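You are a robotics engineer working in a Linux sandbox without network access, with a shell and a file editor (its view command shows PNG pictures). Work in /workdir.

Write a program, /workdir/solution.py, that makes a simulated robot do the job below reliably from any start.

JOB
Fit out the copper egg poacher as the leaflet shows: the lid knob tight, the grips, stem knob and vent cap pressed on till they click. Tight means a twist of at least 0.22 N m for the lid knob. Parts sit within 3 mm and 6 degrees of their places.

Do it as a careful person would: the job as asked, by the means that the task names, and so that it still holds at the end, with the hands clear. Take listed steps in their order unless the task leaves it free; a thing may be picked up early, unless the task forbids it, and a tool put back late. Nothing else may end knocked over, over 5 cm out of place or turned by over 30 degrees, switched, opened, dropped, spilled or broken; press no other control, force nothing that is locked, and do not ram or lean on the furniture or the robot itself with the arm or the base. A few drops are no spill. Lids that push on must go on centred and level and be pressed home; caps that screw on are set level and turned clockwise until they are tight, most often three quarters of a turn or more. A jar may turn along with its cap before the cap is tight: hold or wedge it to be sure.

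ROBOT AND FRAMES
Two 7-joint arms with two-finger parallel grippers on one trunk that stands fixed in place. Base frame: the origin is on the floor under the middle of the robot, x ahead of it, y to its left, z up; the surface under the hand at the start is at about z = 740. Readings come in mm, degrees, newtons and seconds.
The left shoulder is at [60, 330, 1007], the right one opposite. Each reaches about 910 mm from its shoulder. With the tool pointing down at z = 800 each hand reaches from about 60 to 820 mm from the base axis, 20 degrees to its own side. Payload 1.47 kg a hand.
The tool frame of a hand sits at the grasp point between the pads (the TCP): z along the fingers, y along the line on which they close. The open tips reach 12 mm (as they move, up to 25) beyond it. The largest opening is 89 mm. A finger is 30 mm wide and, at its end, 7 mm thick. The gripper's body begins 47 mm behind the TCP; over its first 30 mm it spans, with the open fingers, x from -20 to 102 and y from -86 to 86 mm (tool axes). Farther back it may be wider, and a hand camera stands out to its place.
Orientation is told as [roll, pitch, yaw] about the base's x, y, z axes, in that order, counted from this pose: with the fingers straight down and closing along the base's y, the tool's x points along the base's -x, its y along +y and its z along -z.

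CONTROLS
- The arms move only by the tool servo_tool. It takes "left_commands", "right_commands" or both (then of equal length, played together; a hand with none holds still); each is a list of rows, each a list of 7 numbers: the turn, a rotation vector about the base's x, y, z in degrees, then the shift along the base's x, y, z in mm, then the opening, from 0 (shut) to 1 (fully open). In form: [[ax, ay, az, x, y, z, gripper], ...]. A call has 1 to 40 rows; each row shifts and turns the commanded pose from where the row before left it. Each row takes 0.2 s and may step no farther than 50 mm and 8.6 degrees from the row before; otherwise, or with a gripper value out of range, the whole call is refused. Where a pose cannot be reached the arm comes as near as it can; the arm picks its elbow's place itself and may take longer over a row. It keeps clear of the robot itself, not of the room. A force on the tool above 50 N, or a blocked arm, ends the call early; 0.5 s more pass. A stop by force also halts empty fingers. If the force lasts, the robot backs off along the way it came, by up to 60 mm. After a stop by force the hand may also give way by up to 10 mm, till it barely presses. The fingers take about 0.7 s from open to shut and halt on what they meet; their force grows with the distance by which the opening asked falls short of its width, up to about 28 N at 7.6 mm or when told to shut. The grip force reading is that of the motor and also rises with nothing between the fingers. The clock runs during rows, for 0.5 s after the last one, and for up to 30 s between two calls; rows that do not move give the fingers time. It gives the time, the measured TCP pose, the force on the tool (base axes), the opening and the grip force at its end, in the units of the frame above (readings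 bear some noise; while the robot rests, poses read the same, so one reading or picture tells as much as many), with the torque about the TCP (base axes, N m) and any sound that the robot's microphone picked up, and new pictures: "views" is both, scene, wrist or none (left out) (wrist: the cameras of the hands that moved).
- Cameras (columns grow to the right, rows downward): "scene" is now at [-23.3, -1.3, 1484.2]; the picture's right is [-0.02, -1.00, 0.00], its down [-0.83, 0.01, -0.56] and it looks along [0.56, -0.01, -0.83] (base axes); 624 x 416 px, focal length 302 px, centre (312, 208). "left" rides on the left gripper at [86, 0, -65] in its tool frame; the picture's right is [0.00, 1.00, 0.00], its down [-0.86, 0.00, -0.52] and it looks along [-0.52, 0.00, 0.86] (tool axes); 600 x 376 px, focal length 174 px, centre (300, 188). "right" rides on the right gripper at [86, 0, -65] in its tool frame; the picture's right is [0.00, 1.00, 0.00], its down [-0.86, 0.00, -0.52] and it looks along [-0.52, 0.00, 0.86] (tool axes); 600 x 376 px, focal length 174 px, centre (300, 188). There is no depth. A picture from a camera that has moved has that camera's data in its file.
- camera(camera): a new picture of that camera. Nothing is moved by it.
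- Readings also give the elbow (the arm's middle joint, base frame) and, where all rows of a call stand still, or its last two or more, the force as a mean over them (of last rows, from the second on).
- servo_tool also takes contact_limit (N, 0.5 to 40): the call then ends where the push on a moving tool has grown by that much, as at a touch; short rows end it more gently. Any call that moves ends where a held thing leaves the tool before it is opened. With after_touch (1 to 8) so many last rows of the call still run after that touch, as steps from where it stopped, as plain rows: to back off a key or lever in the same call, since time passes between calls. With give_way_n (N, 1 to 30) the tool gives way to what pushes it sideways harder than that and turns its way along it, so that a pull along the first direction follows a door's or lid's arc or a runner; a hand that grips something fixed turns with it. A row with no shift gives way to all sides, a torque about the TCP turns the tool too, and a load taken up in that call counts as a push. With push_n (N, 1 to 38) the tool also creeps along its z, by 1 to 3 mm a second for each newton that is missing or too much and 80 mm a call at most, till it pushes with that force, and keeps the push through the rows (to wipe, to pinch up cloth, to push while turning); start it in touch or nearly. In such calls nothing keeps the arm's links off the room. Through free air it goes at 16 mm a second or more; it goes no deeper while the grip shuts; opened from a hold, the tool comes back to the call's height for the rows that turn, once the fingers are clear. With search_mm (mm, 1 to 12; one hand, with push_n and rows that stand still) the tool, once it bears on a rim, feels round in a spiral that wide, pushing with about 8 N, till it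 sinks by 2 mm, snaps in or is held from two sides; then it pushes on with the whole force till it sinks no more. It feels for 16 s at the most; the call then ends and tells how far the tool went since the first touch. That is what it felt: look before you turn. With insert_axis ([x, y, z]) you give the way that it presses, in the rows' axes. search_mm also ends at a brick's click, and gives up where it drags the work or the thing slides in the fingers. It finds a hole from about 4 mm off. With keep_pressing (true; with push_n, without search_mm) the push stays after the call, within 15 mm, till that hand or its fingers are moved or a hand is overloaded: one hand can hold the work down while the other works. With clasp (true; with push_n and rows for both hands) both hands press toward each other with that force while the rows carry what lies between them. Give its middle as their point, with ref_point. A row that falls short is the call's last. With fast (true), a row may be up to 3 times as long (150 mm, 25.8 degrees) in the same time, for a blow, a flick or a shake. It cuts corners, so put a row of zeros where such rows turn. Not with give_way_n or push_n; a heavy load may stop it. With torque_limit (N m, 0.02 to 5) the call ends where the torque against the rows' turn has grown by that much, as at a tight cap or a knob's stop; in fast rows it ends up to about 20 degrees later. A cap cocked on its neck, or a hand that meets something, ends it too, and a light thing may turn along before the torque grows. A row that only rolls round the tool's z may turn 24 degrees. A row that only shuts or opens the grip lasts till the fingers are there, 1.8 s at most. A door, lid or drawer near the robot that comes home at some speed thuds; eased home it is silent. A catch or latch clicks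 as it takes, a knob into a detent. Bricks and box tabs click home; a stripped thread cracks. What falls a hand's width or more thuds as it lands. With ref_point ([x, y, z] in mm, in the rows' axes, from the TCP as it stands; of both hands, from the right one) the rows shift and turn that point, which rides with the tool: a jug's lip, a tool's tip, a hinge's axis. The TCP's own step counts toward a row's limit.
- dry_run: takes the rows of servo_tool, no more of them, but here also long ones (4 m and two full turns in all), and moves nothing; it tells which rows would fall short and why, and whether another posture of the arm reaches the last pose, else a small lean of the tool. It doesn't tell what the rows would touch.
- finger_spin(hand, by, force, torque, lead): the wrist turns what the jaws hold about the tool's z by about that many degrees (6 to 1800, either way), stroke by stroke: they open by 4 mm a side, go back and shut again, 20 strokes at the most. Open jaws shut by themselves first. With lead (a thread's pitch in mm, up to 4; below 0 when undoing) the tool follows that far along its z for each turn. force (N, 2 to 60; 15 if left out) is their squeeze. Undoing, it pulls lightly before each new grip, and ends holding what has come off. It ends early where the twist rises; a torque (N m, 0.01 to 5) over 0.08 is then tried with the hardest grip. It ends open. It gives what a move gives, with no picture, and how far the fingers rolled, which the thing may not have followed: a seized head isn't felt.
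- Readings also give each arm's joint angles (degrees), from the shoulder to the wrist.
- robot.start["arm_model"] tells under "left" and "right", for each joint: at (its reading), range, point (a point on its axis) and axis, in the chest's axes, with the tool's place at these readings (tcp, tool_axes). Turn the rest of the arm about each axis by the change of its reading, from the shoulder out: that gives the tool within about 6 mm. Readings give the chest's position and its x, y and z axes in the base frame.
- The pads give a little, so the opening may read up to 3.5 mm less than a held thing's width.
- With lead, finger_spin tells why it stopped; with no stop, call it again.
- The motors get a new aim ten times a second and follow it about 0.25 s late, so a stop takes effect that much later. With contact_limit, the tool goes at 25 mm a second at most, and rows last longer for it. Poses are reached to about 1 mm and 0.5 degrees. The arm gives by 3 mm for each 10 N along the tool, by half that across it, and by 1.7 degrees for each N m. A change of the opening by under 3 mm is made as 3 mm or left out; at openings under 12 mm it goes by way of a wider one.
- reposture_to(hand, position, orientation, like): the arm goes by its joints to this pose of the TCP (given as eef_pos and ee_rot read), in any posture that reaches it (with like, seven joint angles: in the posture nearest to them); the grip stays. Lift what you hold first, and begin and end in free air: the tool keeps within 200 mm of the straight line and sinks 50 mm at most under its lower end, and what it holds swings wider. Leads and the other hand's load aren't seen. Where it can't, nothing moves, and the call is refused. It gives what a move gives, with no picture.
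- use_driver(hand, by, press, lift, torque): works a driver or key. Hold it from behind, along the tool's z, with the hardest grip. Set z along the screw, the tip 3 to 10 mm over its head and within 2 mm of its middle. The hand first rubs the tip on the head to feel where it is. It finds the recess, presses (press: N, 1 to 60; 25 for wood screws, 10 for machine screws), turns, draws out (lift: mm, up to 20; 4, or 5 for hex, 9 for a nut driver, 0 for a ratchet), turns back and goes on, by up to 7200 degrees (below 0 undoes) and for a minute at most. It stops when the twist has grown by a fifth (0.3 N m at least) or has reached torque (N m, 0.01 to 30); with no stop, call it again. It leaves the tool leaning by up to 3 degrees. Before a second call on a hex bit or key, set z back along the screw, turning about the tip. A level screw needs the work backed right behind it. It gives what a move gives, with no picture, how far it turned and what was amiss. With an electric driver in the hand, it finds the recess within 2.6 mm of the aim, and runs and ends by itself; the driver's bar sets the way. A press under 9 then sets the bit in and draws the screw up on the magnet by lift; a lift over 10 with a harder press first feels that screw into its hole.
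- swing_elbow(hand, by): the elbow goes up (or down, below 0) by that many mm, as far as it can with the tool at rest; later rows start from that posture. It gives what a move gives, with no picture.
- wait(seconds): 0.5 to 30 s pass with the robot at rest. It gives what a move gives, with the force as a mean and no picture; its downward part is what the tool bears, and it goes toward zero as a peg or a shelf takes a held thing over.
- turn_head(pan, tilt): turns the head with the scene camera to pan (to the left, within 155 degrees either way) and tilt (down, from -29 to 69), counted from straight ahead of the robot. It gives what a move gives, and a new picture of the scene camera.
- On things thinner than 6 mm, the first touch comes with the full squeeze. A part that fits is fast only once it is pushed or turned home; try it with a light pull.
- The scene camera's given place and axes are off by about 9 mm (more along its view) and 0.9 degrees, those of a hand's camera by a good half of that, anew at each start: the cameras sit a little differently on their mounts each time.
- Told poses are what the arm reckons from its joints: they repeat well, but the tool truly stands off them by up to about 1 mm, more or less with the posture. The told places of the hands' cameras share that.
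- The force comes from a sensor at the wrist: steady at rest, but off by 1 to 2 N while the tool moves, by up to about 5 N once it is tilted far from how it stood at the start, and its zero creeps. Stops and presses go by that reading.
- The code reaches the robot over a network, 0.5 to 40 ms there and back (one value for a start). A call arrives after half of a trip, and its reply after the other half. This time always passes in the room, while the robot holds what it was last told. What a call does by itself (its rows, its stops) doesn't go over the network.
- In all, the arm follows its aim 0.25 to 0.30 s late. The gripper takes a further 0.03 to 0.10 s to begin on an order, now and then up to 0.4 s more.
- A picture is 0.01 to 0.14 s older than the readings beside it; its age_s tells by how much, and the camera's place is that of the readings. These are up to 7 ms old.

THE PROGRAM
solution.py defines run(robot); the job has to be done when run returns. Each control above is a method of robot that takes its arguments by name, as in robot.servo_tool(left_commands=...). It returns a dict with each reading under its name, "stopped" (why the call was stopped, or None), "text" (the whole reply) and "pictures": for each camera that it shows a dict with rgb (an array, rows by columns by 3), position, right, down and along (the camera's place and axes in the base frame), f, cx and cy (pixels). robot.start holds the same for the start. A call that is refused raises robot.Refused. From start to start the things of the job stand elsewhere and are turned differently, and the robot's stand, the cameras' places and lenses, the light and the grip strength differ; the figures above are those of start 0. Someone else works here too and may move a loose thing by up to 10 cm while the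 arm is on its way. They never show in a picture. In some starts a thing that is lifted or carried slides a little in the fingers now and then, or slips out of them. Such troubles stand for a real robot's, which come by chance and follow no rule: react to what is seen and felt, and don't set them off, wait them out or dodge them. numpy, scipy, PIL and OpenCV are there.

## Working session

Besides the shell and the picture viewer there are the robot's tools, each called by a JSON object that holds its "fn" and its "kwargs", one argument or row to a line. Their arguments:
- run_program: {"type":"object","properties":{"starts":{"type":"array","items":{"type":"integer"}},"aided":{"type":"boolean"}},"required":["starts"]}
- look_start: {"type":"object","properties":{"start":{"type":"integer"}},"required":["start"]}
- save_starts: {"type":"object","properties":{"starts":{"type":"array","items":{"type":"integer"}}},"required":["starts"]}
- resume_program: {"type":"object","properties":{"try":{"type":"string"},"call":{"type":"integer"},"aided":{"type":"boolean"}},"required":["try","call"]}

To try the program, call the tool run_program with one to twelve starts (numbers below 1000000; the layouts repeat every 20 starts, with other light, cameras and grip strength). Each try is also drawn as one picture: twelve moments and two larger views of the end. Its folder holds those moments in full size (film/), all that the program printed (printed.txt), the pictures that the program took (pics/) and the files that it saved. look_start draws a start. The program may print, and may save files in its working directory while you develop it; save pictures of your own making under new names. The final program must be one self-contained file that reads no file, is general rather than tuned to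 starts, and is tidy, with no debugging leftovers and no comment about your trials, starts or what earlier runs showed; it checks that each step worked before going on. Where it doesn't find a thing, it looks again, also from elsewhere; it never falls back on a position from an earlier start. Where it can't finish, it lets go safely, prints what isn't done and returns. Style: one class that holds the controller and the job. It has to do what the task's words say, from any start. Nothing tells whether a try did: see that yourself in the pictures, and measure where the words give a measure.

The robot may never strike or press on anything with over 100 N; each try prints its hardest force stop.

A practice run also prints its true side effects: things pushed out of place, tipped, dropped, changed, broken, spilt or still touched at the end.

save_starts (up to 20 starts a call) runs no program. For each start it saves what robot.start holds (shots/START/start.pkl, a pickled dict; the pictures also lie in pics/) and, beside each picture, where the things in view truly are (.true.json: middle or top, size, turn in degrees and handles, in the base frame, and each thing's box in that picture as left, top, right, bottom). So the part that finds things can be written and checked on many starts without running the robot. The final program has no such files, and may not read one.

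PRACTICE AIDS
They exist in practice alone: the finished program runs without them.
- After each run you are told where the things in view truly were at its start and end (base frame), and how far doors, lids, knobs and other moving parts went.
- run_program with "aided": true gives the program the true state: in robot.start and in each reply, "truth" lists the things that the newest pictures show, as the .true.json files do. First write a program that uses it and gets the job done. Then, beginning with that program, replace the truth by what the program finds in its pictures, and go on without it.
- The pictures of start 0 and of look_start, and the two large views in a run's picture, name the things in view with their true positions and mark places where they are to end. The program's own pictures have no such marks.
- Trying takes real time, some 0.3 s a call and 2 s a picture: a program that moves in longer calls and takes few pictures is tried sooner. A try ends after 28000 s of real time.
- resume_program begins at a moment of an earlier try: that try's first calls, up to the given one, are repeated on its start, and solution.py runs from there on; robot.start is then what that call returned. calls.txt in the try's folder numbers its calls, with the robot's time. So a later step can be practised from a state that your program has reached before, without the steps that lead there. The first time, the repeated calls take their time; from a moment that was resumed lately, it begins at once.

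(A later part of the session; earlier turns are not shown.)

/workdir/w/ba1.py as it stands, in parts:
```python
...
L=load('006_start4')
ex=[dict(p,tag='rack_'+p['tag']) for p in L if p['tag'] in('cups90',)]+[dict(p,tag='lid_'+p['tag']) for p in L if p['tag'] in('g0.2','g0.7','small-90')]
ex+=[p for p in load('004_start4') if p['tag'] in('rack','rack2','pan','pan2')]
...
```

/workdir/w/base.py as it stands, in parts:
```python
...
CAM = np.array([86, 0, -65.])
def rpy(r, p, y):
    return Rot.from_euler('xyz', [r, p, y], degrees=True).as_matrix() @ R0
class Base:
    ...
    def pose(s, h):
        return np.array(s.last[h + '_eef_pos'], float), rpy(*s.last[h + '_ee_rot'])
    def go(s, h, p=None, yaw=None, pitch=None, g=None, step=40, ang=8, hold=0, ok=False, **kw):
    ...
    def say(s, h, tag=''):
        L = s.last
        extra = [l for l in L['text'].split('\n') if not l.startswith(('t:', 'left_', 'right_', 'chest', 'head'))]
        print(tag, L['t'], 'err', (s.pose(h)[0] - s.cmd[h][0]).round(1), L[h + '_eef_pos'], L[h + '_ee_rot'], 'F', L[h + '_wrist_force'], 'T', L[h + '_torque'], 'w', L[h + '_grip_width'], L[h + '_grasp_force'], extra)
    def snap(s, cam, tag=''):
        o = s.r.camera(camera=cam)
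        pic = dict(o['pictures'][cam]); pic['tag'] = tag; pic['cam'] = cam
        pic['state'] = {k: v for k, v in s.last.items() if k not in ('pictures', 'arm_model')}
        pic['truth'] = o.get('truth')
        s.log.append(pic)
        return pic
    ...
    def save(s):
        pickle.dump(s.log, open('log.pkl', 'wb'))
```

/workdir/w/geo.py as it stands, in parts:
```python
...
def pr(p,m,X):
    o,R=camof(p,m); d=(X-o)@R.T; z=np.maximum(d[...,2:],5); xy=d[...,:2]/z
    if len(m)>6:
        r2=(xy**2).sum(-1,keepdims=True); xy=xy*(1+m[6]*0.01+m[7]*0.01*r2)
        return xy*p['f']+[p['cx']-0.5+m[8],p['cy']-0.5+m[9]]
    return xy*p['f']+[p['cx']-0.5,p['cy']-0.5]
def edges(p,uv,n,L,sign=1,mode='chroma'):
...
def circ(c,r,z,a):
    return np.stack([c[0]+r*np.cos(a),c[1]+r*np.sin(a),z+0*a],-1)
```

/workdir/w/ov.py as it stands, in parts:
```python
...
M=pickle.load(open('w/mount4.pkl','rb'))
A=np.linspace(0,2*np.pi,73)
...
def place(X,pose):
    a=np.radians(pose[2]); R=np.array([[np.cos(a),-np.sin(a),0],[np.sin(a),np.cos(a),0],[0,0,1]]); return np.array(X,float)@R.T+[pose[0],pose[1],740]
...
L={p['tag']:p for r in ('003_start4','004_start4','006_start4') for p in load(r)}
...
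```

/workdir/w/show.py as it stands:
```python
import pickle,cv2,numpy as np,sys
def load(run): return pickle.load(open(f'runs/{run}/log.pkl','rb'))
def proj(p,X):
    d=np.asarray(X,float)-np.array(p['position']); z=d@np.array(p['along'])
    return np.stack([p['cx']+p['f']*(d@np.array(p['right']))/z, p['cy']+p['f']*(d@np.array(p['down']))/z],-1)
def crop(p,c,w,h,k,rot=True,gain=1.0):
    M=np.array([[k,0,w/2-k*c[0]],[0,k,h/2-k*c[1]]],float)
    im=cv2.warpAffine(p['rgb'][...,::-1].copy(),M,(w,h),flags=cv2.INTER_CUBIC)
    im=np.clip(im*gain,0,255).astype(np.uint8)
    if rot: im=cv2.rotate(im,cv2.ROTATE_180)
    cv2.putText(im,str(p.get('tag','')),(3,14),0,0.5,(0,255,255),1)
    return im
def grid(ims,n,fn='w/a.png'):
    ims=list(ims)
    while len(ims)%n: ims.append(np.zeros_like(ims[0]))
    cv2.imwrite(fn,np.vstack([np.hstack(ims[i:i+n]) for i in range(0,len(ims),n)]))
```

View /workdir/w/a.png

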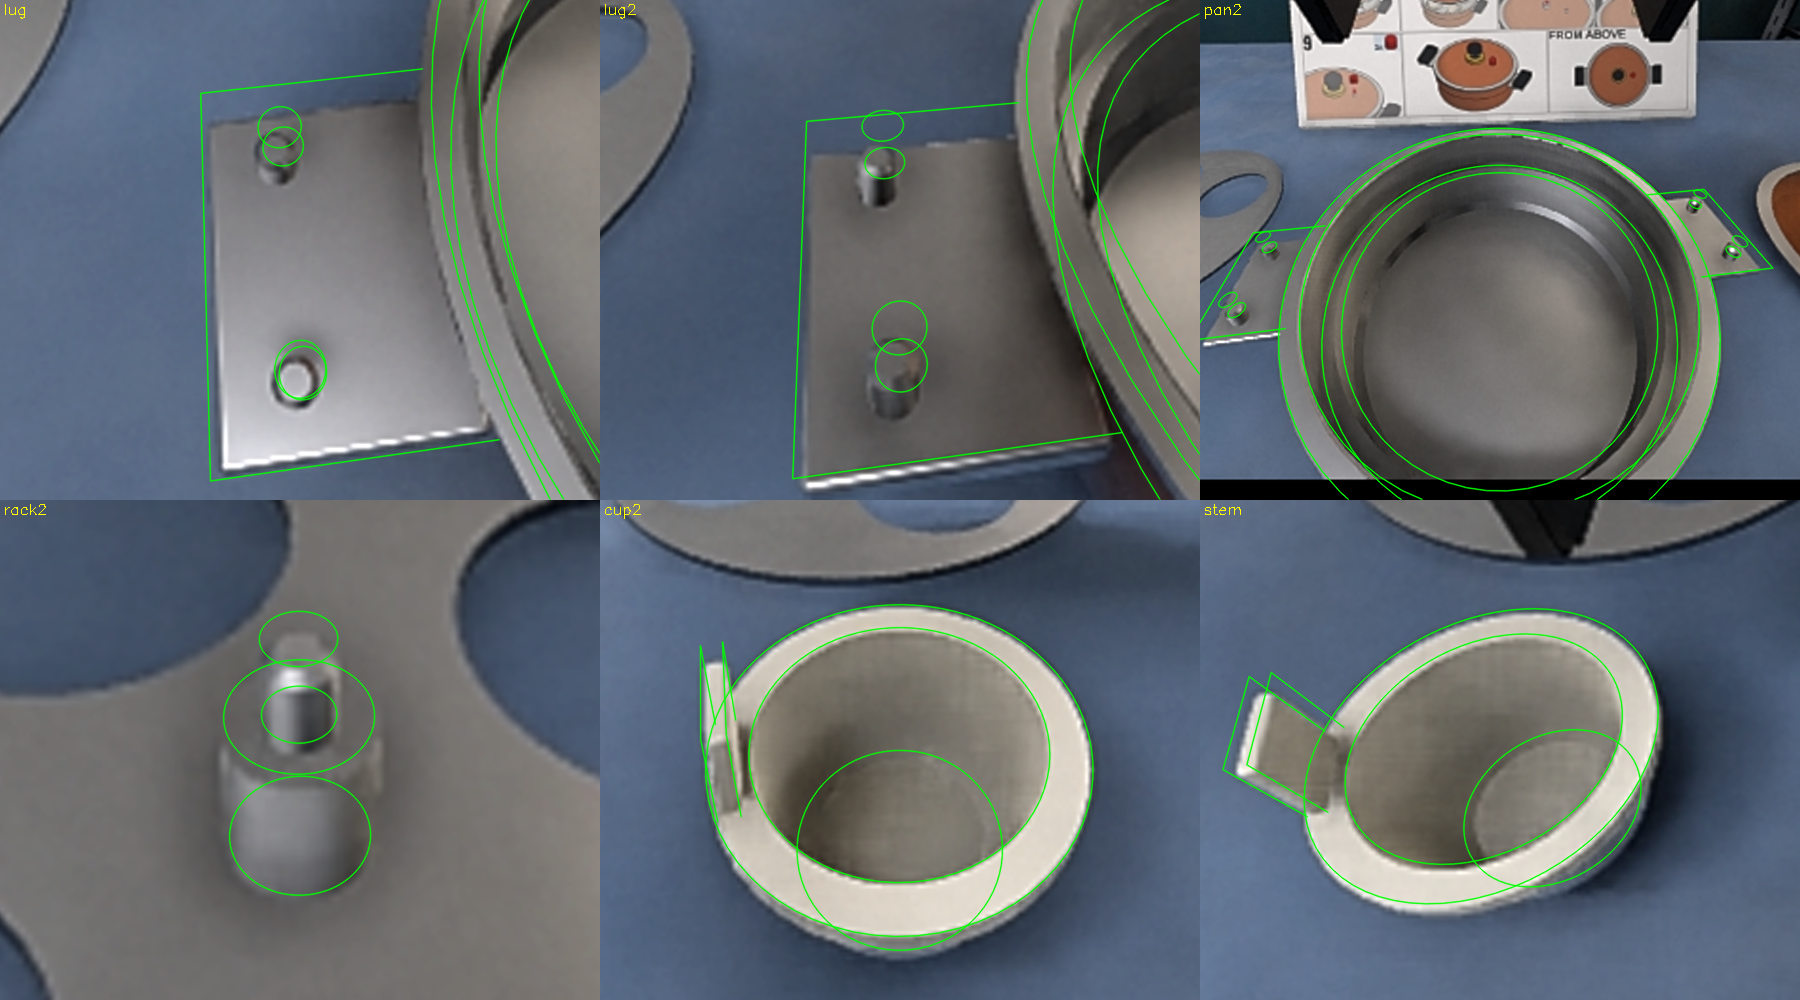

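```bash
cd /workdir && cat > w/ba2.py <<'EOF'
from ov import *
def hullpts(p,m,X,step=2.0):
    uv=pr(p,m,X); h=cv2.convexHull(uv.astype(np.float32),returnPoints=False,clockwise=False)[:,0]
    a=uv[h]; b=np.roll(a,-1,0); l=np.linalg.norm(b-a,axis=1); s=np.r_[0,np.cumsum(l)]
    t=np.arange(0,s[-1],step); i=np.searchsorted(s,t,side='right')-1; w=(t-s[i])/l[i]
    d=(b-a)[i]/l[i][:,None]; n=np.c_[d[:,1],-d[:,0]]
    if ((a[i]-a.mean(0))*n).sum()<0: n=-n
    return h[i],np.roll(h,-1)[i],w,n
def fit(model,x0,tags,mask=None,Ws=(6,4,2,1.5,1.5),prior=None,mode='chroma',sign=1,ms=None):
    x=np.array(x0,float)
    for W in Ws:
        E=[]
        for t in tags:
            p=L[t] if isinstance(t,str) else t; m=M[p['cam']] if ms is None or t not in ms else ms[t]
            for j,X in enumerate(model(x)):
                i0,i1,w,n=hullpts(p,m,X); uv=pr(p,m,X); u=uv[i0]*(1-w[:,None])+uv[i1]*w[:,None]
                e,g=edges(p,u,n,W,mode=mode,sign=sign)
                if mask: g&=mask(j,X[i0]*(1-w[:,None])+X[i1]*w[:,None])
                E.append((p,m,j,i0[g],i1[g],w[g,None],n[g],e[g]))
        def res(x):
            Xs=model(x); r=[]
            for p,m,j,i0,i1,w,n,e in E:
                uv=pr(p,m,Xs[j]); r.append(((uv[i0]*(1-w)+uv[i1]*w-e)*n).sum(1))
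            return np.concatenate(r+[(x-x0)*(0.05 if prior is None else np.array(prior))])
        x=least_squares(res,x,loss='cauchy',f_scale=0.2*W).x
    r=res(x); print(x.round(2),len(r),np.median(abs(r)).round(2)); return x
def rev(c,prof): return np.vstack([circ(c,r,740+z,A[:-1]) for r,z in prof])
if __name__=='__main__':
    pt=['pan','pan2','lug','lug2','pan20','pan90','pan180','pan270','panR','rack','rack20','rack90']
    def lugs(x):
        return [place([[s*a,b*x[4],z] for a in(80,x[3]) for b in(-1,1) for z in(x[5],x[5]-x[6])],x[:3]) for s in(1,-1)]
    print('lug'); fit(lugs,[438,90,-83,123,24,51,3],pt,mask=lambda j,X:np.hypot(X[:,0]-438,X[:,1]-90)>104)
    print('pan rim'); fit(lambda x:[rev(x,[(x[2],x[3])])],[438,90,91,66],['pan','pan2','pan20','pan90','pan180','pan270','panR'],Ws=(2,1.5,1.5))
    print('cup'); fit(lambda x:[rev(x,[(x[2],x[3]),(x[2],x[4]),(x[5],0)])],[354,333,28,25,23,19],['cup','cup2','stem','cups90','cups180','rack180','grips90','grips20'],Ws=(3,2,1.5,1.5))
    def cyl(x): return [rev(x,[(x[2]-x[4],x[3]),(x[2]-0.3*x[4],x[3]-0.3*x[4]),(x[2],x[3]-x[4]),(x[2],0)])]
    sm=['small-20','small-90','small-180','small-270']
    print('stem'); fit(cyl,[321,263,10,14,2],['stem','grips90','grips20','cup'],mode='g',Ws=(2,1.5,1.5))
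    print('vent'); fit(cyl,[224,-232,7.5,14,2],sm+['vent'],Ws=(3,2,1.5,1.5))
    print('collar'); fit(cyl,[289,-150,21,9,0.5],sm+['collar','vent'],Ws=(3,2,1.5,1.5))
    print('knob'); fit(lambda x:[rev(x,[(x[2]-x[4],x[3]),(x[2]-0.3*x[4],x[3]-0.3*x[4]),(x[2],x[3]-x[4]),(x[2],x[5]),(x[6],0)])],[317,-377,17,26,3,12,11],sm+['knob','vent','lid-20','lid-90','g0.2'],Ws=(3,2,1.5,1.5))
    def grip(x):
        a=np.radians(np.arange(0,360,15)+7.5); out=[]
        for z,ins in ((0,0),(x[5]-x[7],0),(x[5]-0.3*x[7],0.3*x[7]),(x[5],x[7])):
            out.append(np.c_[np.sign(np.cos(a))*(x[3]-x[6])+(x[6]-ins)*np.cos(a),np.sign(np.sin(a))*(x[4]-x[6])+(x[6]-ins)*np.sin(a),z+0*a])
        return [place(np.vstack(out),x[:3])]
    print('grip'); fit(grip,[272,154,165,14,28,15,4,3],['grips90','grips20','pan20','pan90','pan270','stem'],Ws=(3,2,1.5,1.5))
    print('grip'); fit(grip,[252,257,-164,14,28,15,4,3],['grips90','grips20','cups180','stem'],Ws=(3,2,1.5,1.5))
    lt=['lid-20','lid-90','lid-180','lid-270','g0.2','small-90']
    print('lid'); fit(lambda x:[rev(x,[(x[2],x[3])])],[467.5,-185.5,91.5,7],lt,Ws=(2,1.5,1.5))
    print('lid cu'); fit(lambda x:[rev(x,[(x[2],x[3])])],[467.5,-185.5,82,8],lt[:5],Ws=(4,2,1.5,1.5),mode='g')
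EOF
python3 w/ba2.py
```

```text
lug
[ 4.3820e+02  8.9820e+01 -8.2520e+01  1.2278e+02  2.3550e+01  5.1050e+01
 -1.2000e-01] 565 0.28
pan rim
[437.98  89.97  92.37  63.48] 1426 0.21
cup
[353.67 332.99  27.91  25.5   23.42  18.  ] 572 0.28
stem
[321.14 263.46  10.16  10.88   2.77] 143 0.27
vent
[ 223.32 -232.55    7.74   13.77    5.4 ] 80 0.2
collar
[ 288.67 -149.93   21.22    7.23    1.22] 234 0.16
knob
[ 316.42 -377.33   16.8    28.36    0.64   20.66    7.95] 73 0.16
grip
[271.87 153.97 165.01  13.28  27.22  12.53   4.66   3.24] 101 0.14
grip
[ 251.68  257.27 -163.96   13.68   26.86   17.83    3.32    9.33] 53 0.07
lid
[ 467.48 -185.55   91.57    6.75] 1386 0.13
lid cu
[ 467.53 -185.58   82.96    7.48] 1119 0.12
```

```bash
cd /workdir && cat w/base.py > solution.py; cat >> solution.py <<'EOF'
def run(robot):
    b = Base(robot); T = b.T
    def side(h, tgt, dist, z, yaw, tag, pitch=-55):
        R = rpy(0, pitch, yaw); d = np.array([math.cos(math.radians(yaw)), math.sin(math.radians(yaw)), 0])
        cam = np.array([tgt[0], tgt[1], z]) - d * dist
        p = cam - R @ CAM
        cur = b.cmd[h][0]
        b.go(h, [cur[0], cur[1], max(cur[2], 930)])
        b.go(h, [p[0], p[1], 930], yaw, pitch, hold=1)
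        b.go(h, p + [0, 0, 30])
        b.go(h, p, hold=2, contact_limit=6, ok=True)
        print(tag, p.round(), (b.pose(h)[0] - p).round(1), b.last[h + '_ee_rot'], b.last[h + '_joint angles'], b.last['stopped'])
        b.snap(h, tag)
    b.go('right', [450, -300, 1000], 0, -40)
    b.go('left', [480, 400, 1000], 0, -50)
    side('left', (305, 578), 85, 790, -75, 'Scup')
    side('left', (504, 347), 70, 785, -60, 'Srack')
    side('left', (425, 195), 85, 820, -40, 'Slug')
    b.go('left', [500, 400, 1000], 0, -50)
    side('right', (468, -185), 75, 815, 70, 'Slid')
    side('right', (468, -185), 150, 790, 75, 'Slid2')
    side('right', (317, -377), 70, 785, 75, 'Sknob')
    side('right', (289, -150), 70, 785, 75, 'Scollar')
    side('right', (272, 154), 70, 785, 80, 'Sgrip')
    side('right', (438, 90), 220, 800, 55, 'Span')
    b.save()
EOF
```

```text
(no output)
```

{"fn": "run_program", "kwargs": {
  "starts": [4],
  "aided": true
}}

```text
start 4: the program crashed; ended at 27 s after 20 calls; force stops 0; side effects: none; picture: runs/007_start4/film.png
truly, at the start (base frame, mm): copper pan middle [438.0, 90.0, 773.0], turned -83.0 degrees; cup rack middle [504.0, 347.0, 752.0], turned 78.0 degrees; egg cup middle [260.0, 481.0, 761.0], turned -19.0 degrees; egg cup middle [250.0, 394.0, 761.0], turned -7.0 degrees; egg cup middle [305.0, 578.0, 761.0], turned 100.0 degrees; egg cup middle [354.0, 333.0, 761.0], turned 104.0 degrees; copper lid middle [468.0, -185.0, 762.0], turned 157.0 degrees; brass knob collar middle [289.0, -150.0, 744.0], turned -89.0 degrees; side grip middle [252.0, 257.0, 747.0], turned -164.0 degrees; side grip middle [272.0, 154.0, 747.0], turned 165.0 degrees; stem knob middle [321.0, 263.0, 747.0], turned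 117.0 degrees; lid knob middle [317.0, -377.0, 753.0], turned 93.0 degrees; vent cap middle [224.0, -232.0, 747.0], turned 39.0 degrees; leaflet middle [727.0, 92.0, 873.0], turned -88.0 degrees
truly, at the end (base frame, mm): copper pan middle [438.0, 90.0, 773.0], turned -83.0 degrees; cup rack middle [504.0, 347.0, 752.0], turned 78.0 degrees; egg cup middle [260.0, 481.0, 761.0], turned -19.0 degrees; egg cup middle [250.0, 394.0, 761.0], turned -7.0 degrees; egg cup middle [305.0, 578.0, 761.0], turned 100.0 degrees; egg cup middle [354.0, 333.0, 761.0], turned 104.0 degrees; copper lid middle [468.0, -185.0, 762.0], turned 157.0 degrees; brass knob collar middle [289.0, -150.0, 744.0], turned -89.0 degrees; side grip middle [252.0, 257.0, 747.0], turned -164.0 degrees; side grip middle [272.0, 154.0, 747.0], turned 165.0 degrees; stem knob middle [321.0, 263.0, 747.0], turned 117.0 degrees; lid knob middle [317.0, -377.0, 753.0], turned 93.0 degrees; vent cap middle [224.0, -232.0, 747.0], turned 39.0 degrees; leaflet middle [727.0, 92.0, 873.0], turned -88.0 degrees
Scup [310. 561. 823.] [ 130.3 -124.   142.1] [-0.6, -50.9, -17.6] [46.3, -116.1, -75.6, 158.8, -90.2, 68.6, -175.6] None
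Srack [520. 319. 818.] [ 130.  -123.8  141.8] [-0.5, -50.7, -2.5] [115.7, -54.8, -88.8, 124.7, -112.9, 49.9, -98.9] None
Slug [438. 184. 853.] [ 130.3 -123.9  141.3] [-0.3, -50.6, 17.6] [144.8, -32.7, -91.3, 118.4, -90.3, 72.9, -72.1] None
Traceback (most recent call last):
  File "solution.py", line 80, in run
    side('right', (468, -185), 75, 815, 70, 'Slid')
    ~~~~^^^^^^^^^^^^^^^^^^^^^^^^^^^^^^^^^^^^^^^^^^^
  File "solution.py", line 69, in side
    b.go(h, [p[0], p[1], 930], yaw, pitch, hold=1)
    ~~~~^^^^^^^^^^^^^^^^^^^^^^^^^^^^^^^^^^^^^^^^^^
  File "solution.py", line 36, in go
    s.save(); raise RuntimeError(s.last['stopped'])
              ^^^^^^^^^^^^^^^^^^^^^^^^^^^^^^^^^^^^^
RuntimeError: stopped in row 5 (right hand): the arm was blocked (forearm on something outside); the commanded pose is now the measured one
```

```bash
cd /workdir && cat w/base.py > solution.py; cat >> solution.py <<'EOF'
def run(robot):
    b = Base(robot); T = b.T
    for pan, tilt in ((70, 25), (0, 25), (-45, 25), (-90, 25), (-135, 30), (-60, 60), (130, 30), (-70, -10)):
        o = robot.turn_head(pan=pan, tilt=tilt)
        p = dict(o['pictures']['scene']); p['tag'] = f'{pan},{tilt}'; b.log.append(p)
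    b.save()
EOF
```

```text
(no output)
```

{"fn": "run_program", "kwargs": {
  "starts": [4]
}}

```text
start 4: the program ran to its end; ended at 17 s after 8 calls; force stops 0; side effects: none; picture: runs/008_start4/film.png
truly, at the start (base frame, mm): copper pan middle [438.0, 90.0, 773.0], turned -83.0 degrees; cup rack middle [504.0, 347.0, 752.0], turned 78.0 degrees; egg cup middle [260.0, 481.0, 761.0], turned -19.0 degrees; egg cup middle [250.0, 394.0, 761.0], turned -7.0 degrees; egg cup middle [305.0, 578.0, 761.0], turned 100.0 degrees; egg cup middle [354.0, 333.0, 761.0], turned 104.0 degrees; copper lid middle [468.0, -185.0, 762.0], turned 157.0 degrees; brass knob collar middle [289.0, -150.0, 744.0], turned -89.0 degrees; side grip middle [252.0, 257.0, 747.0], turned -164.0 degrees; side grip middle [272.0, 154.0, 747.0], turned 165.0 degrees; stem knob middle [321.0, 263.0, 747.0], turned 117.0 degrees; lid knob middle [317.0, -377.0, 753.0], turned 93.0 degrees; vent cap middle [224.0, -232.0, 747.0], turned 39.0 degrees; leaflet middle [727.0, 92.0, 873.0], turned -88.0 degrees
truly, at the end (base frame, mm): copper pan middle [438.0, 90.0, 773.0], turned -83.0 degrees; cup rack middle [504.0, 347.0, 752.0], turned 78.0 degrees; egg cup middle [260.0, 481.0, 761.0], turned -19.0 degrees; egg cup middle [250.0, 394.0, 761.0], turned -7.0 degrees; egg cup middle [305.0, 578.0, 761.0], turned 100.0 degrees; egg cup middle [354.0, 333.0, 761.0], turned 104.0 degrees; copper lid middle [468.0, -185.0, 762.0], turned 157.0 degrees; brass knob collar middle [289.0, -150.0, 744.0], turned -89.0 degrees; side grip middle [252.0, 257.0, 747.0], turned -164.0 degrees; side grip middle [272.0, 154.0, 747.0], turned 165.0 degrees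; stem knob middle [321.0, 263.0, 747.0], turned 117.0 degrees; lid knob middle [317.0, -377.0, 753.0], turned 93.0 degrees; vent cap middle [224.0, -232.0, 747.0], turned 39.0 degrees; leaflet middle [727.0, 92.0, 873.0], turned -88.0 degrees
```

```bash
cd /workdir && python3 -c "
import sys; sys.path.insert(0,'w')
from show import *
L=load('008_start4')
import glob
f=sorted(glob.glob('runs/007_start4/film/*'));print(f[-3:])
ims=[crop(p,(312,208),624,416,1,rot=False) for p in L]+[cv2.resize(cv2.imread(f[11]),(624,416))]
grid(ims,3)
for p in L: print(p['tag'],p['position'])
"
```

```text
['runs/007_start4/film/09_24s.png', 'runs/007_start4/film/10_27s.png', 'runs/007_start4/film/11_27s.png']
70,25 [ -66.6   97.5 1534.3]
0,25 [   1.7    0.  1534.4]
-45,25 [ -28.6  -73.4 1534.4]
-90,25 [-102.2 -103.8 1534.4]
-135,30 [-173.9  -71.8 1525.4]
-60,60 [ -65.6  -63.3 1478.4]
130,30 [-167.2   77.7 1525.2]
-70,-10 [ -69.   -91.1 1597.6]
```

View /workdir/w/a.png

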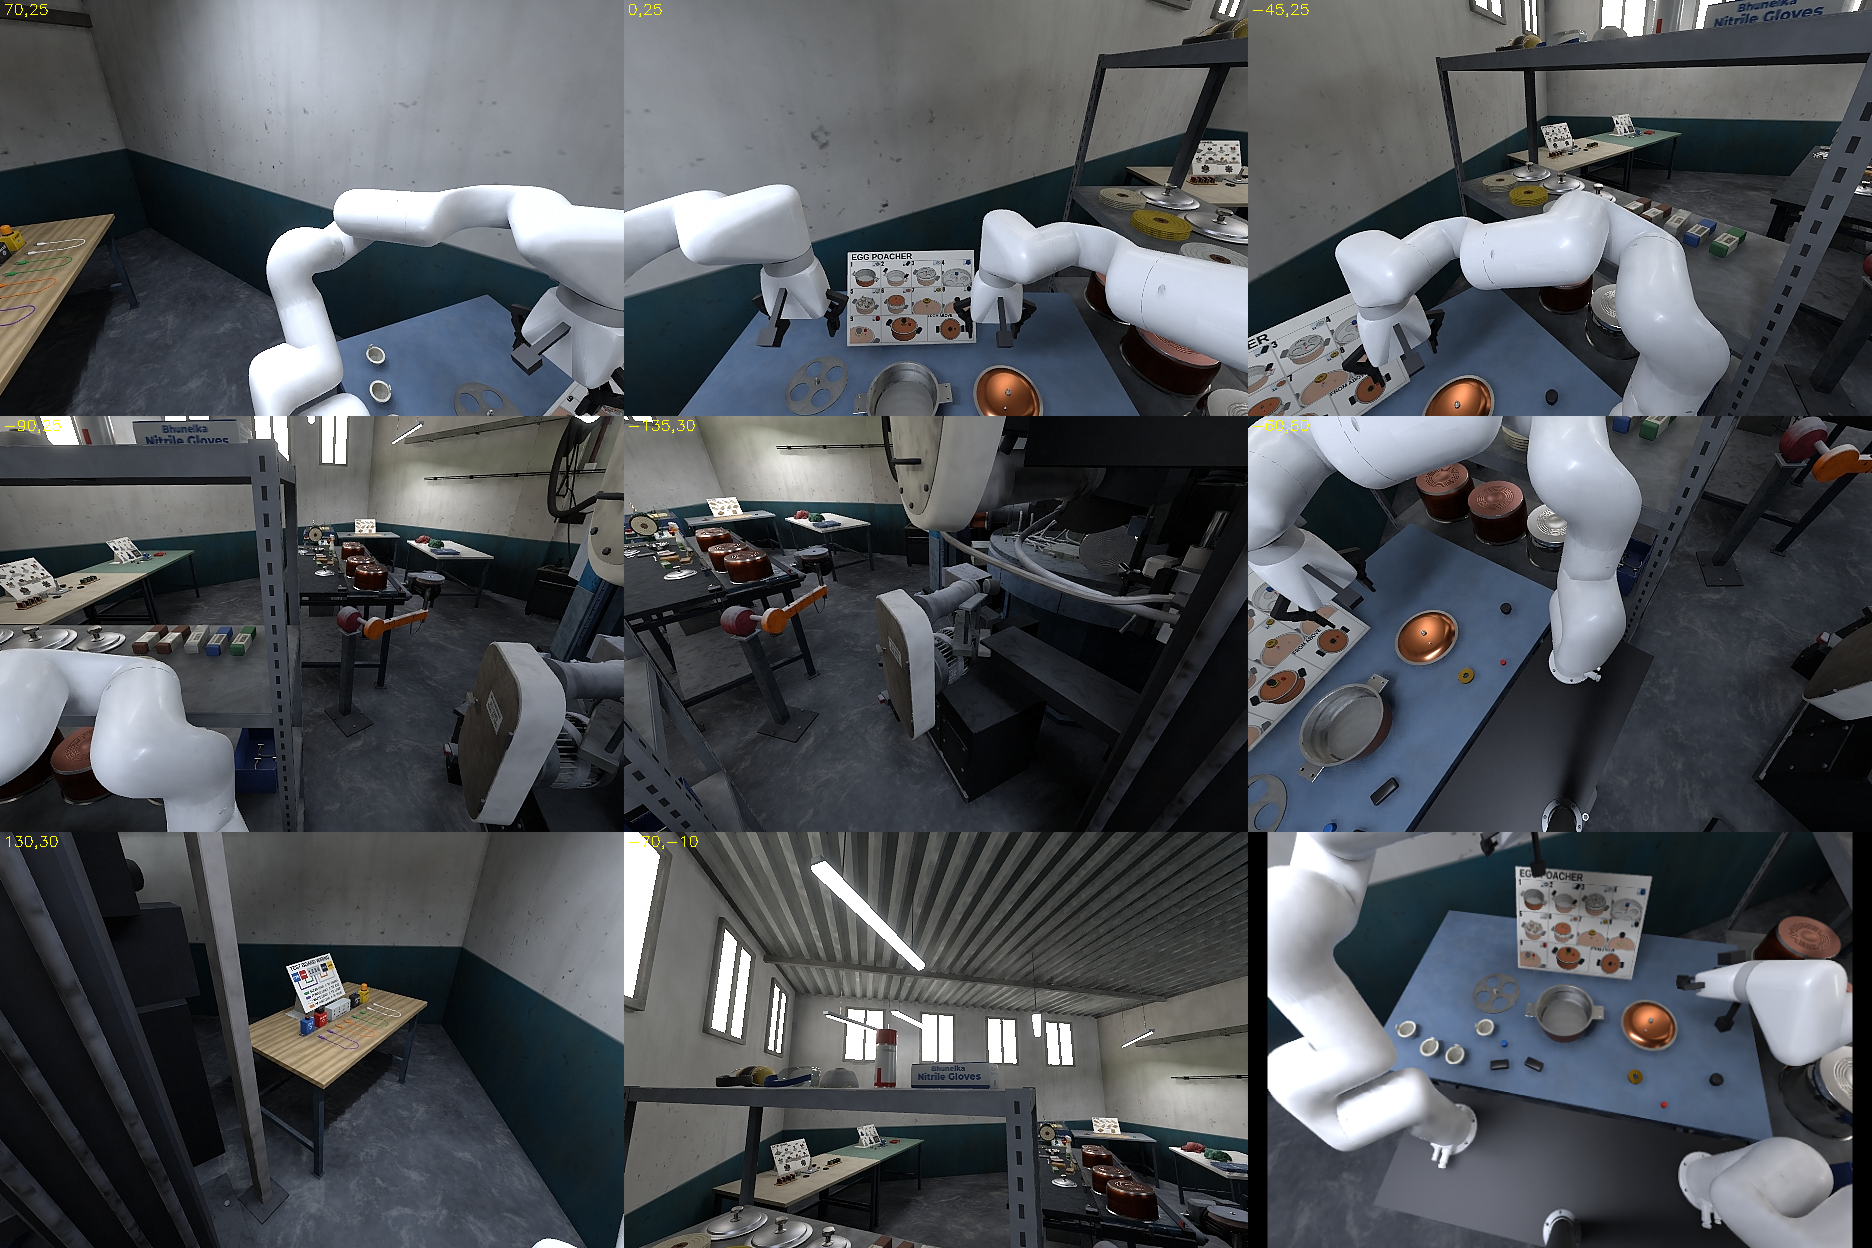

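```bash
cd /workdir && cat > w/kin.py <<'EOF'
from scipy.optimize import least_squares
class Arm:
    def __init__(s, start, h):
        m = start['arm_model'][h]
        s.at = np.array(m['at']); s.range = np.array(m['range'])
        c = np.array(start['chest position'])
        s.point = np.array(m['point']) + c; s.axis = np.array(m['axis']); s.axis /= np.linalg.norm(s.axis, axis=1)[:, None]
        s.tcp = np.array(m['tcp']) + c; s.tool = np.array(m['tool_axes']).T
        s.side = 1 if h == 'left' else -1
        s.K = np.array([np.cross(np.eye(3), a) for a in s.axis])
    def fk(s, q):
        R, t, P, A = np.eye(3), np.zeros(3), [], []
        for a, p, K, d in zip(s.axis, s.point, s.K, np.radians(q - s.at)):
            P.append(R @ p + t); A.append(R @ a)
            Q = np.eye(3) + math.sin(d) * K + (1 - math.cos(d)) * K @ K
            t = t + R @ (p - Q @ p); R = R @ Q
        return R @ s.tcp + t, R @ s.tool, np.array(P), np.array(A)
    def ik(s, p, R, q0=None):
        d = p - s.point[0]; az = math.degrees(math.atan2(d[1], d[0]))
        yaw = math.degrees(math.atan2(R[1, 1], R[0, 1])) - 90
        q = np.array([-s.side * az, 0, 0, 130, 0, 45, (s.side * (yaw - az)) % 360 - 180.]) if q0 is None else np.array(q0, float)
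        q[6] = np.clip(q[6], -170, 170)
        def res(q):
            t, Q, P, A = s.fk(q)
            return np.r_[t - p, 300 * Rot.from_matrix(Q @ R.T).as_rotvec(), 0.01 * q[2], 0.01 * q[4], 0.3 * max(0, q[3] - 173)]
        o = least_squares(res, q, bounds=(s.range[:, 0], s.range[:, 1]), max_nfev=60)
        return o.x, np.linalg.norm(o.fun[:6])
EOF
cat > w/base2.py <<'EOF'
class B2(Base):
    def __init__(s, robot):
        super().__init__(robot); s.arm = {h: Arm(robot.start, h) for h in ('left', 'right')}
    def sync(s, h):
        s.cmd[h] = s.pose(h); s.yaw[h] = s.last[h + '_ee_rot'][2]; s.pitch[h] = s.last[h + '_ee_rot'][1]
    def jump(s, h, p, yaw, pitch=0):
        q, e = s.arm[h].ik(np.array(p, float), rpy(0, pitch, yaw))
        t = s.last['t']
        s.last = s.r.reposture_to(hand=h, position=[float(v) for v in p], orientation=[0, pitch, (yaw + 180) % 360 - 180], like=[float(v) for v in q])
        s.sync(h)
        print('jump', np.round(p), yaw, 'dt %.1f' % (s.last['t'] - t), 'ik', q.round(), round(e, 1), 'got', np.round(s.last[h + '_joint angles']), (s.pose(h)[0] - p).round(1), s.last['stopped'])
        if s.last['stopped']: s.save(); raise RuntimeError
    def mv(s, h, p=None, yaw=None, fix=0, **kw):
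        s.sync(h)
        if yaw is not None: yaw = s.yaw[h] + (yaw - s.yaw[h] + 180) % 360 - 180
        p = s.cmd[h][0] if p is None else np.array(p, float)
        p0, R0_ = s.cmd[h]
        s.go(h, p, yaw, **kw)
        for k in range(fix):
            e = p - s.pose(h)[0]
            if np.linalg.norm(e) < 0.5: break
            s.last = s.r.servo_tool(**{h + '_commands': [[0, 0, 0, *map(float, e), s.g[h]], [0] * 6 + [s.g[h]]]})
    def rel(s, h, d=(0, 0, 0), n=1, g=None, rz=0, hold=0, **kw):
        if g is not None: s.g[h] = g
        s.last = s.r.servo_tool(**{h + '_commands': [[0, 0, rz / n, *[float(v) / n for v in d], s.g[h]]] * n + [[0] * 6 + [s.g[h]]] * hold}, **kw)
        s.sync(h)
    def tr(s, *names):
        o = s.r.camera(camera='scene')
        print('   truth', [(t['name'], t['centre'], t['yaw'], t['tilt'], t['foot_top_z']) for t in o['truth'] if any(n in t['name'] for n in names)])
def tip(w): return 12 + 55 * math.sqrt(1 - ((35.465 - (88.8 - w) / 2) / 55) ** 2) - 42.04
def u(a): return np.array([math.cos(math.radians(a)), math.sin(math.radians(a)), 0])
EOF
cat w/base.py w/kin.py w/base2.py > solution.py; cat >> solution.py <<'EOF'
def run(robot):
    b = B2(robot); T = b.T
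    h = 'right'
    for p in ((300, -300, 1000), (450, -300, 1000), (450, -300, 1150), (300, -300, 1150)):
        b.jump(h, p, -90, 0); b.snap(h, 'shelf')
    b.jump(h, (330, -350, 1000), -90)
    h = 'left'
    # grip
    b.jump(h, (271.9, 154, 900), 75)
    b.rel(h, g=0.5); b.say(h)
    b.mv(h, (271.9, 154, 800), 75, pitch=0, fix=2); b.snap(h, 'pre')
    b.mv(h, (271.9, 154, 775), fix=2)
    b.rel(h, (0, 0, -15), 15, contact_limit=3); b.say(h, 'table')
    b.rel(h, (0, 0, 3), 1); b.say(h, 'up')
    b.rel(h, g=0.0); b.say(h, 'closed'); b.snap(h, 'held0')
    b.rel(h, (0, 0, 100), 4, hold=3); b.say(h, 'lifted'); b.snap(h, 'held'); b.tr('grip', 'pan')
    lug = np.array([438.1, 89.9, 0]) - 111 * u(-82.6)
    b.jump(h, lug + [0, 0, 880], 7.4 + 180); b.snap(h, 'over')
    b.mv(h, lug + [0, 0, 832], 187.4, pitch=0, fix=2); b.say(h, 'hover'); b.snap(h, 'hover'); b.tr('grip', 'pan')
    b.rel(h, (0, 0, -20), 20, contact_limit=2); b.say(h, 'touch'); b.snap(h, 'touch'); b.tr('grip', 'pan')
    for k in range(8):
        b.rel(h, (0, 0, -1.5), 2, hold=2); b.say(h, 'press'); b.tr('grip', 'pan')
    b.snap(h, 'pressed')
    b.save()
EOF
```

```text
(no output)
```

{"fn": "run_program", "kwargs": {
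  "starts": [4],
  "aided": true
}}

```text
start 4: the program ran to its end; ended at 41 s after 48 calls; force stops 0; side effects: pan grip1 is still touched; pan is still touched; picture: runs/009_start4/film.png
truly, at the start (base frame, mm): copper pan middle [438.0, 90.0, 773.0], turned -83.0 degrees; cup rack middle [504.0, 347.0, 752.0], turned 78.0 degrees; egg cup middle [260.0, 481.0, 761.0], turned -19.0 degrees; egg cup middle [250.0, 394.0, 761.0], turned -7.0 degrees; egg cup middle [305.0, 578.0, 761.0], turned 100.0 degrees; egg cup middle [354.0, 333.0, 761.0], turned 104.0 degrees; copper lid middle [468.0, -185.0, 762.0], turned 157.0 degrees; brass knob collar middle [289.0, -150.0, 744.0], turned -89.0 degrees; side grip middle [252.0, 257.0, 747.0], turned -164.0 degrees; side grip middle [272.0, 154.0, 747.0], turned 165.0 degrees; stem knob middle [321.0, 263.0, 747.0], turned 117.0 degrees; lid knob middle [317.0, -377.0, 753.0], turned 93.0 degrees; vent cap middle [224.0, -232.0, 747.0], turned 39.0 degrees; leaflet middle [727.0, 92.0, 873.0], turned -88.0 degrees
truly, at the end (base frame, mm): copper pan middle [438.0, 89.0, 773.0], turned -83.0 degrees; cup rack middle [504.0, 347.0, 752.0], turned 78.0 degrees; egg cup middle [260.0, 481.0, 761.0], turned -19.0 degrees; egg cup middle [250.0, 394.0, 761.0], turned -7.0 degrees; egg cup middle [305.0, 578.0, 761.0], turned 100.0 degrees; egg cup middle [354.0, 333.0, 761.0], turned 104.0 degrees; copper lid middle [468.0, -185.0, 762.0], turned 157.0 degrees; brass knob collar middle [289.0, -150.0, 744.0], turned -89.0 degrees; side grip middle [252.0, 257.0, 747.0], turned -164.0 degrees; side grip middle [425.0, 200.0, 803.0], turned -83.0 degrees; stem knob middle [321.0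, 263.0, 747.0], turned 117.0 degrees; lid knob middle [317.0, -377.0, 753.0], turned 93.0 degrees; vent cap middle [224.0, -232.0, 747.0], turned 39.0 degrees; leaflet middle [727.0, 92.0, 873.0], turned -88.0 degrees
 0, [740.0, 806.0]), ('side grip', [252.0, 257.0, 747.0], -164.0, 0, [740.0, 755.0]), ('side grip', [424.0, 200.0, 809.0], -83.0, 0, [801.0, 816.0])]
press 33.7 err [0. 0. 0.] [423.7, 200.4, 824.3] [0.1, 0.0, -172.6] F [-0.2, 0.2, -0.4] T [-0.02, -0.04, 0.0] w 28.1 27.5 ["left joints allow a turn about the tool's z of: [200.0, -140.0]"]
   truth [('copper pan', [438.0, 90.0, 773.0], -83.0, 0, [740.0, 806.0]), ('side grip', [252.0, 257.0, 747.0], -164.0, 0, [740.0, 755.0]), ('side grip', [424.0, 200.0, 805.0], -83.0, 0, [798.0, 813.0])]
press 35.1 err [0. 0. 0.] [423.9, 200.5, 823.3] [0.1, 0.1, -172.6] F [0.3, 0.8, 0.8] T [-0.02, -0.03, 0.01] w 28.1 28.0 ["left joints allow a turn about the tool's z of: [200.0, -140.0]"]
   truth [('copper pan', [438.0, 89.0, 773.0], -83.0, 0, [740.0, 806.0]), ('side grip', [252.0, 257.0, 747.0], -164.0, 0, [740.0, 755.0]), ('side grip', [424.0, 200.0, 804.0], -83.0, 0, [797.0, 812.0])]
press 36.6 err [0. 0. 0.] [424.2, 200.8, 822.7] [0.2, 0.1, -172.6] F [-0.6, 1.8, 3.5] T [-0.06, -0.02, 0.0] w 28.1 27.9 ["left joints allow a turn about the tool's z of: [200.0, -140.0]"]
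   truth [('copper pan', [438.0, 89.0, 773.0], -83.0, 0, [740.0, 806.0]), ('side grip', [252.0, 257.0, 747.0], -164.0, 0, [740.0, 755.0]), ('side grip', [425.0, 201.0, 804.0], -83.0, 0, [796.0, 811.0])]
press 38.0 err [0. 0. 0.] [424.5, 200.7, 822.7] [0.3, 0.1, -172.7] F [-2.8, 3.3, 7.9] T [-0.07, 0.02, -0.07] w 28.1 27.9 ["left joints allow a turn about the tool's z of: [200.0, -140.0]"]
   truth [('copper pan', [438.0, 89.0, 773.0], -83.0, 0, [740.0, 806.0]), ('side grip', [252.0, 257.0, 747.0], -164.0, 0, [740.0, 755.0]), ('side grip', [425.0, 201.0, 804.0], -83.0, 0, [796.0, 811.0])]
press 39.4 err [0. 0. 0.] [424.5, 200.6, 822.6] [0.4, 0.2, -172.6] F [-2.0, 4.5, 9.5] T [-0.15, 0.02, -0.04] w 28.1 27.9 ["left joints allow a turn about the tool's z of: [200.0, -140.0]"]
   truth [('copper pan', [438.0, 89.0, 773.0], -83.0, 0, [740.0, 806.0]), ('side grip', [252.0, 257.0, 747.0], -164.0, 0, [740.0, 755.0]), ('side grip', [425.0, 201.0, 804.0], -83.0, 0, [796.0, 811.0])]
press 40.8 err [0. 0. 0.] [424.6, 200.7, 822.5] [0.7, 0.2, -172.6] F [-4.0, 3.6, 14.0] T [-0.25, 0.03, -0.1] w 28.1 27.8 ["left joints allow a turn about the tool's z of: [200.0, -140.0]"]
   truth [('copper pan', [438.0, 89.0, 773.0], -83.0, 0, [740.0, 806.0]), ('side grip', [252.0, 257.0, 747.0], -164.0, 0, [740.0, 755.0]), ('side grip', [425.0, 200.0, 803.0], -83.0, 1, [796.0, 811.0])]
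```

```bash
cd /workdir && cat > w/p.sh <<'EOF'
#!/bin/bash
d=$(ls -d runs/*_start* | tail -1); [ -n "$1" ] && d=$(ls -d runs/$1* | tail -1)
sed -E 's/"(left|right) joints allow[^"]*",? ?//g; s/\[\]$//' $d/printed.txt
EOF
chmod +x w/p.sh; w/p.sh | cut -c1-330 | head -24
```

```text
jump [ 300 -300 1000] -90 dt 2.1 ik [  7. -49.   0. 150.  -0.  78. -83.] 0.0 got [  7. -48.  -0. 150.  -0.  78. -83.] [-0.1  0.3 -0.1] None
jump [ 450 -300 1000] -90 dt 2.3 ik [  4. -16.   0. 128.  -0.  68. -86.] 0.0 got [  5. -16.  -0. 128.  -0.  68. -86.] [-0.8  0.  -0.1] None
jump [ 450 -300 1150] -90 dt 2.2 ik [  4. -15.   0. 102.  -0.  93. -86.] 0.0 got [  5. -15.  -0. 102.  -0.  93. -86.] [ 0.1  0.  -0.1] None
jump [ 300 -300 1150] -90 dt 1.6 ik [  7. -42.   0. 122.  -0. 100. -83.] 0.0 got [  6. -42.   0. 122.   0. 100. -83.] [-0.1  0.1 -0.2] None
jump [ 330 -350 1000] -90 dt 1.4 ik [ -4. -42.   0. 147.  -0.  75. -94.] 0.0 got [ -4. -42.  -0. 147.  -0.  75. -94.] [ 0.1  0.9 -0.3] None
jump [272. 154. 900.] 75 dt 2.2 ik [ 40. -35.   0. 160.  -0.  56. -65.] 0.0 got [ 40. -35.   0. 160.  -0.  56. -65.] [-0.2 -0.2  0. ] None
 12.9 err [0. 0. 0.] [271.8, 153.8, 899.9] [-0.2, 0.1, 74.8] F [-0.3, -0.1, 0.5] T [0.02, -0.05, 0.01] w 44.9 0.1 
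table 19.2 err [0. 0. 0.] [272.0, 154.4, 763.5] [0.1, -0.1, 75.2] F [0.0, 0.3, 0.6] T [-0.04, 0.0, 0.0] w 44.9 0.1 ["stopped in row 13 (left hand): the force on the tool changed by as much as was asked; the commanded pose now lies on the row's line, as far along as the tool got"]
up 20.0 err [0. 0. 0.] [271.9, 154.4, 766.8] [0.0, 0.0, 75.2] F [0.0, 0.3, 0.3] T [-0.05, 0.0, 0.0] w 44.9 0.0 
closed 21.2 err [0. 0. 0.] [271.8, 154.5, 766.6] [0.1, 0.0, 75.2] F [0.1, 0.4, 0.2] T [-0.06, 0.0, 0.0] w 28.1 28.2 
lifted 23.2 err [0. 0. 0.] [272.0, 154.2, 866.2] [0.1, 0.0, 75.2] F [-0.1, 0.1, -0.1] T [-0.01, -0.02, 0.0] w 28.1 27.7 
   truth [('copper pan', [438.0, 90.0, 773.0], -83.0, 0, [740.0, 806.0]), ('side grip', [252.0, 257.0, 747.0], -164.0, 0, [740.0, 755.0]), ('side grip', [272.0, 154.0, 847.0], 165.0, 0, [839.0, 854.0])]
jump [424. 200. 880.] 187.4 dt 2.7 ik [ 20.  -9.   0. 142.  -0.  47.  27.] 0.0 got [ 18.  -9.   1. 142.   0.  47.  27.] [0.5 0.1 0. ] None
hover 27.9 err [0.2 0.  0.1] [424.0, 200.0, 832.1] [0.1, 0.1, -172.6] F [-0.2, -0.2, -0.1] T [0.02, -0.03, 0.0] w 28.1 27.8 
   truth [('copper pan', [438.0, 90.0, 773.0], -83.0, 0, [740.0, 806.0]), ('side grip', [252.0, 257.0, 747.0], -164.0, 0, [740.0, 755.0]), ('side grip', [425.0, 200.0, 813.0], -83.0, 0, [805.0, 820.0])]
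touch 29.4 err [0. 0. 0.] [423.9, 200.2, 829.2] [0.0, 0.0, -172.6] F [-0.1, 0.2, 0.0] T [0.03, 0.01, 0.0] w 28.1 27.8 ["stopped in row 4 (left hand): the force on the tool changed by as much as was asked; the commanded pose now lies on the row's line, as far along as the tool got"]
   truth [('copper pan', [438.0, 90.0, 773.0], -83.0, 0, [740.0, 806.0]), ('side grip', [252.0, 257.0, 747.0], -164.0, 0, [740.0, 755.0]), ('side grip', [424.0, 200.0, 810.0], -83.0, 0, [803.0, 818.0])]
press 30.9 err [0. 0. 0.] [423.6, 200.3, 827.6] [0.0, 0.0, -172.6] F [-0.2, 0.6, 0.0] T [-0.05, 0.0, 0.0] w 28.1 28.1 
   truth [('copper pan', [438.0, 90.0, 773.0], -83.0, 0, [740.0, 806.0]), ('side grip', [252.0, 257.0, 747.0], -164.0, 0, [740.0, 755.0]), ('side grip', [424.0, 200.0, 809.0], -83.0, 0, [801.0, 816.0])]
press 32.3 err [0. 0. 0.] [423.7, 200.3, 827.5] [0.1, 0.0, -172.6] F [-1.2, 0.7, 3.0] T [-0.04, 0.04, 0.0] w 28.1 27.9 
   truth [('copper pan', [438.0, 90.0, 773.0], -83.0, 0, [740.0, 806.0]), ('side grip', [252.0, 257.0, 747.0], -164.0, 0, [740.0, 755.0]), ('side grip', [424.0, 200.0, 809.0], -83.0, 0, [801.0, 816.0])]
press 33.7 err [0. 0. 0.] [423.7, 200.4, 824.3] [0.1, 0.0, -172.6] F [-0.2, 0.2, -0.4] T [-0.02, -0.04, 0.0] w 28.1 27.5 
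   truth [('copper pan', [438.0, 90.0, 773.0], -83.0, 0, [740.0, 806.0]), ('side grip', [252.0, 257.0, 747.0], -164.0, 0, [740.0, 755.0]), ('side grip', [424.0, 200.0, 805.0], -83.0, 0, [798.0, 813.0])]
press 35.1 err [0. 0. 0.] [423.9, 200.5, 823.3] [0.1, 0.1, -172.6] F [0.3, 0.8, 0.8] T [-0.02, -0.03, 0.01] w 28.1 28.0 
```

```bash
cd /workdir && cp runs/009_start4/log.pkl w/shelf.pkl; cat w/base.py w/kin.py w/base2.py > solution.py; cat >> solution.py <<'EOF'
def run(robot):
    b = B2(robot); T = b.T
    b.jump('right', (330, -350, 1000), -90)
    h = 'left'
    def pick(xy, yaw, w, wopen, ztip, tag):
        b.jump(h, (*xy, 900), yaw)
        b.rel(h, g=wopen / 88.8)
        z = 740 + ztip + tip(w)
        b.mv(h, (*xy, z + 15), yaw, pitch=0, fix=2)
        b.mv(h, (*xy, z), step=5, fix=1)
        b.rel(h, g=0.0); b.say(h, 'closed')
        b.rel(h, (0, 0, 110), 4, hold=3); b.say(h, 'lifted'); b.snap(h, tag)
    for k, (xy, yaw, s) in enumerate((((271.9, 154), 75, -1), ((251.7, 257.3), 106, 1))):
        pick(xy, yaw, 28, 44, 2, 'grip')
        lug = np.array([438.1, 89.9, 0]) + s * 111 * u(-82.6)
        b.jump(h, lug + [0, 0, 880], 187.4)
        b.mv(h, lug + [0, 0, 833], 187.4, pitch=0, fix=2); b.say(h, 'hover'); b.snap(h, 'hover')
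        if k == 0:
            for f in (5, 10, 15, 20, 25, 30):
                b.rel(h, hold=5, push_n=f); b.say(h, f'push{f}'); b.tr('grip', 'pan')
        else:
            b.rel(h, hold=3, push_n=28, search_mm=4); b.say(h, 'search'); b.tr('grip', 'pan')
        b.snap(h, 'pressed')
        b.rel(h, g=0.5); b.rel(h, (0, 0, 70), 3); b.tr('grip', 'pan'); b.snap(h, 'done')
    pick((504.1, 347.6), 77.8 + 90, 12, 30, 4, 'rack'); b.tr('rack')
    b.jump(h, (438.1, 89.9, 880), 97.4 + 90); b.snap(h, 'rackover')
    b.mv(h, (438.1, 89.9, 840), 187.4, pitch=0, fix=2); b.say(h, 'hover'); b.snap(h, 'rackhover'); b.tr('rack')
    b.rel(h, (0, 0, -60), 30, contact_limit=4); b.say(h, 'touch'); b.tr('rack', 'pan'); b.snap(h, 'rackin')
    b.rel(h, g=0.3); b.rel(h, (0, 0, 70), 3); b.tr('rack', 'pan'); b.snap(h, 'rackdone')
    b.save()
EOF
```

```text
(no output)
```

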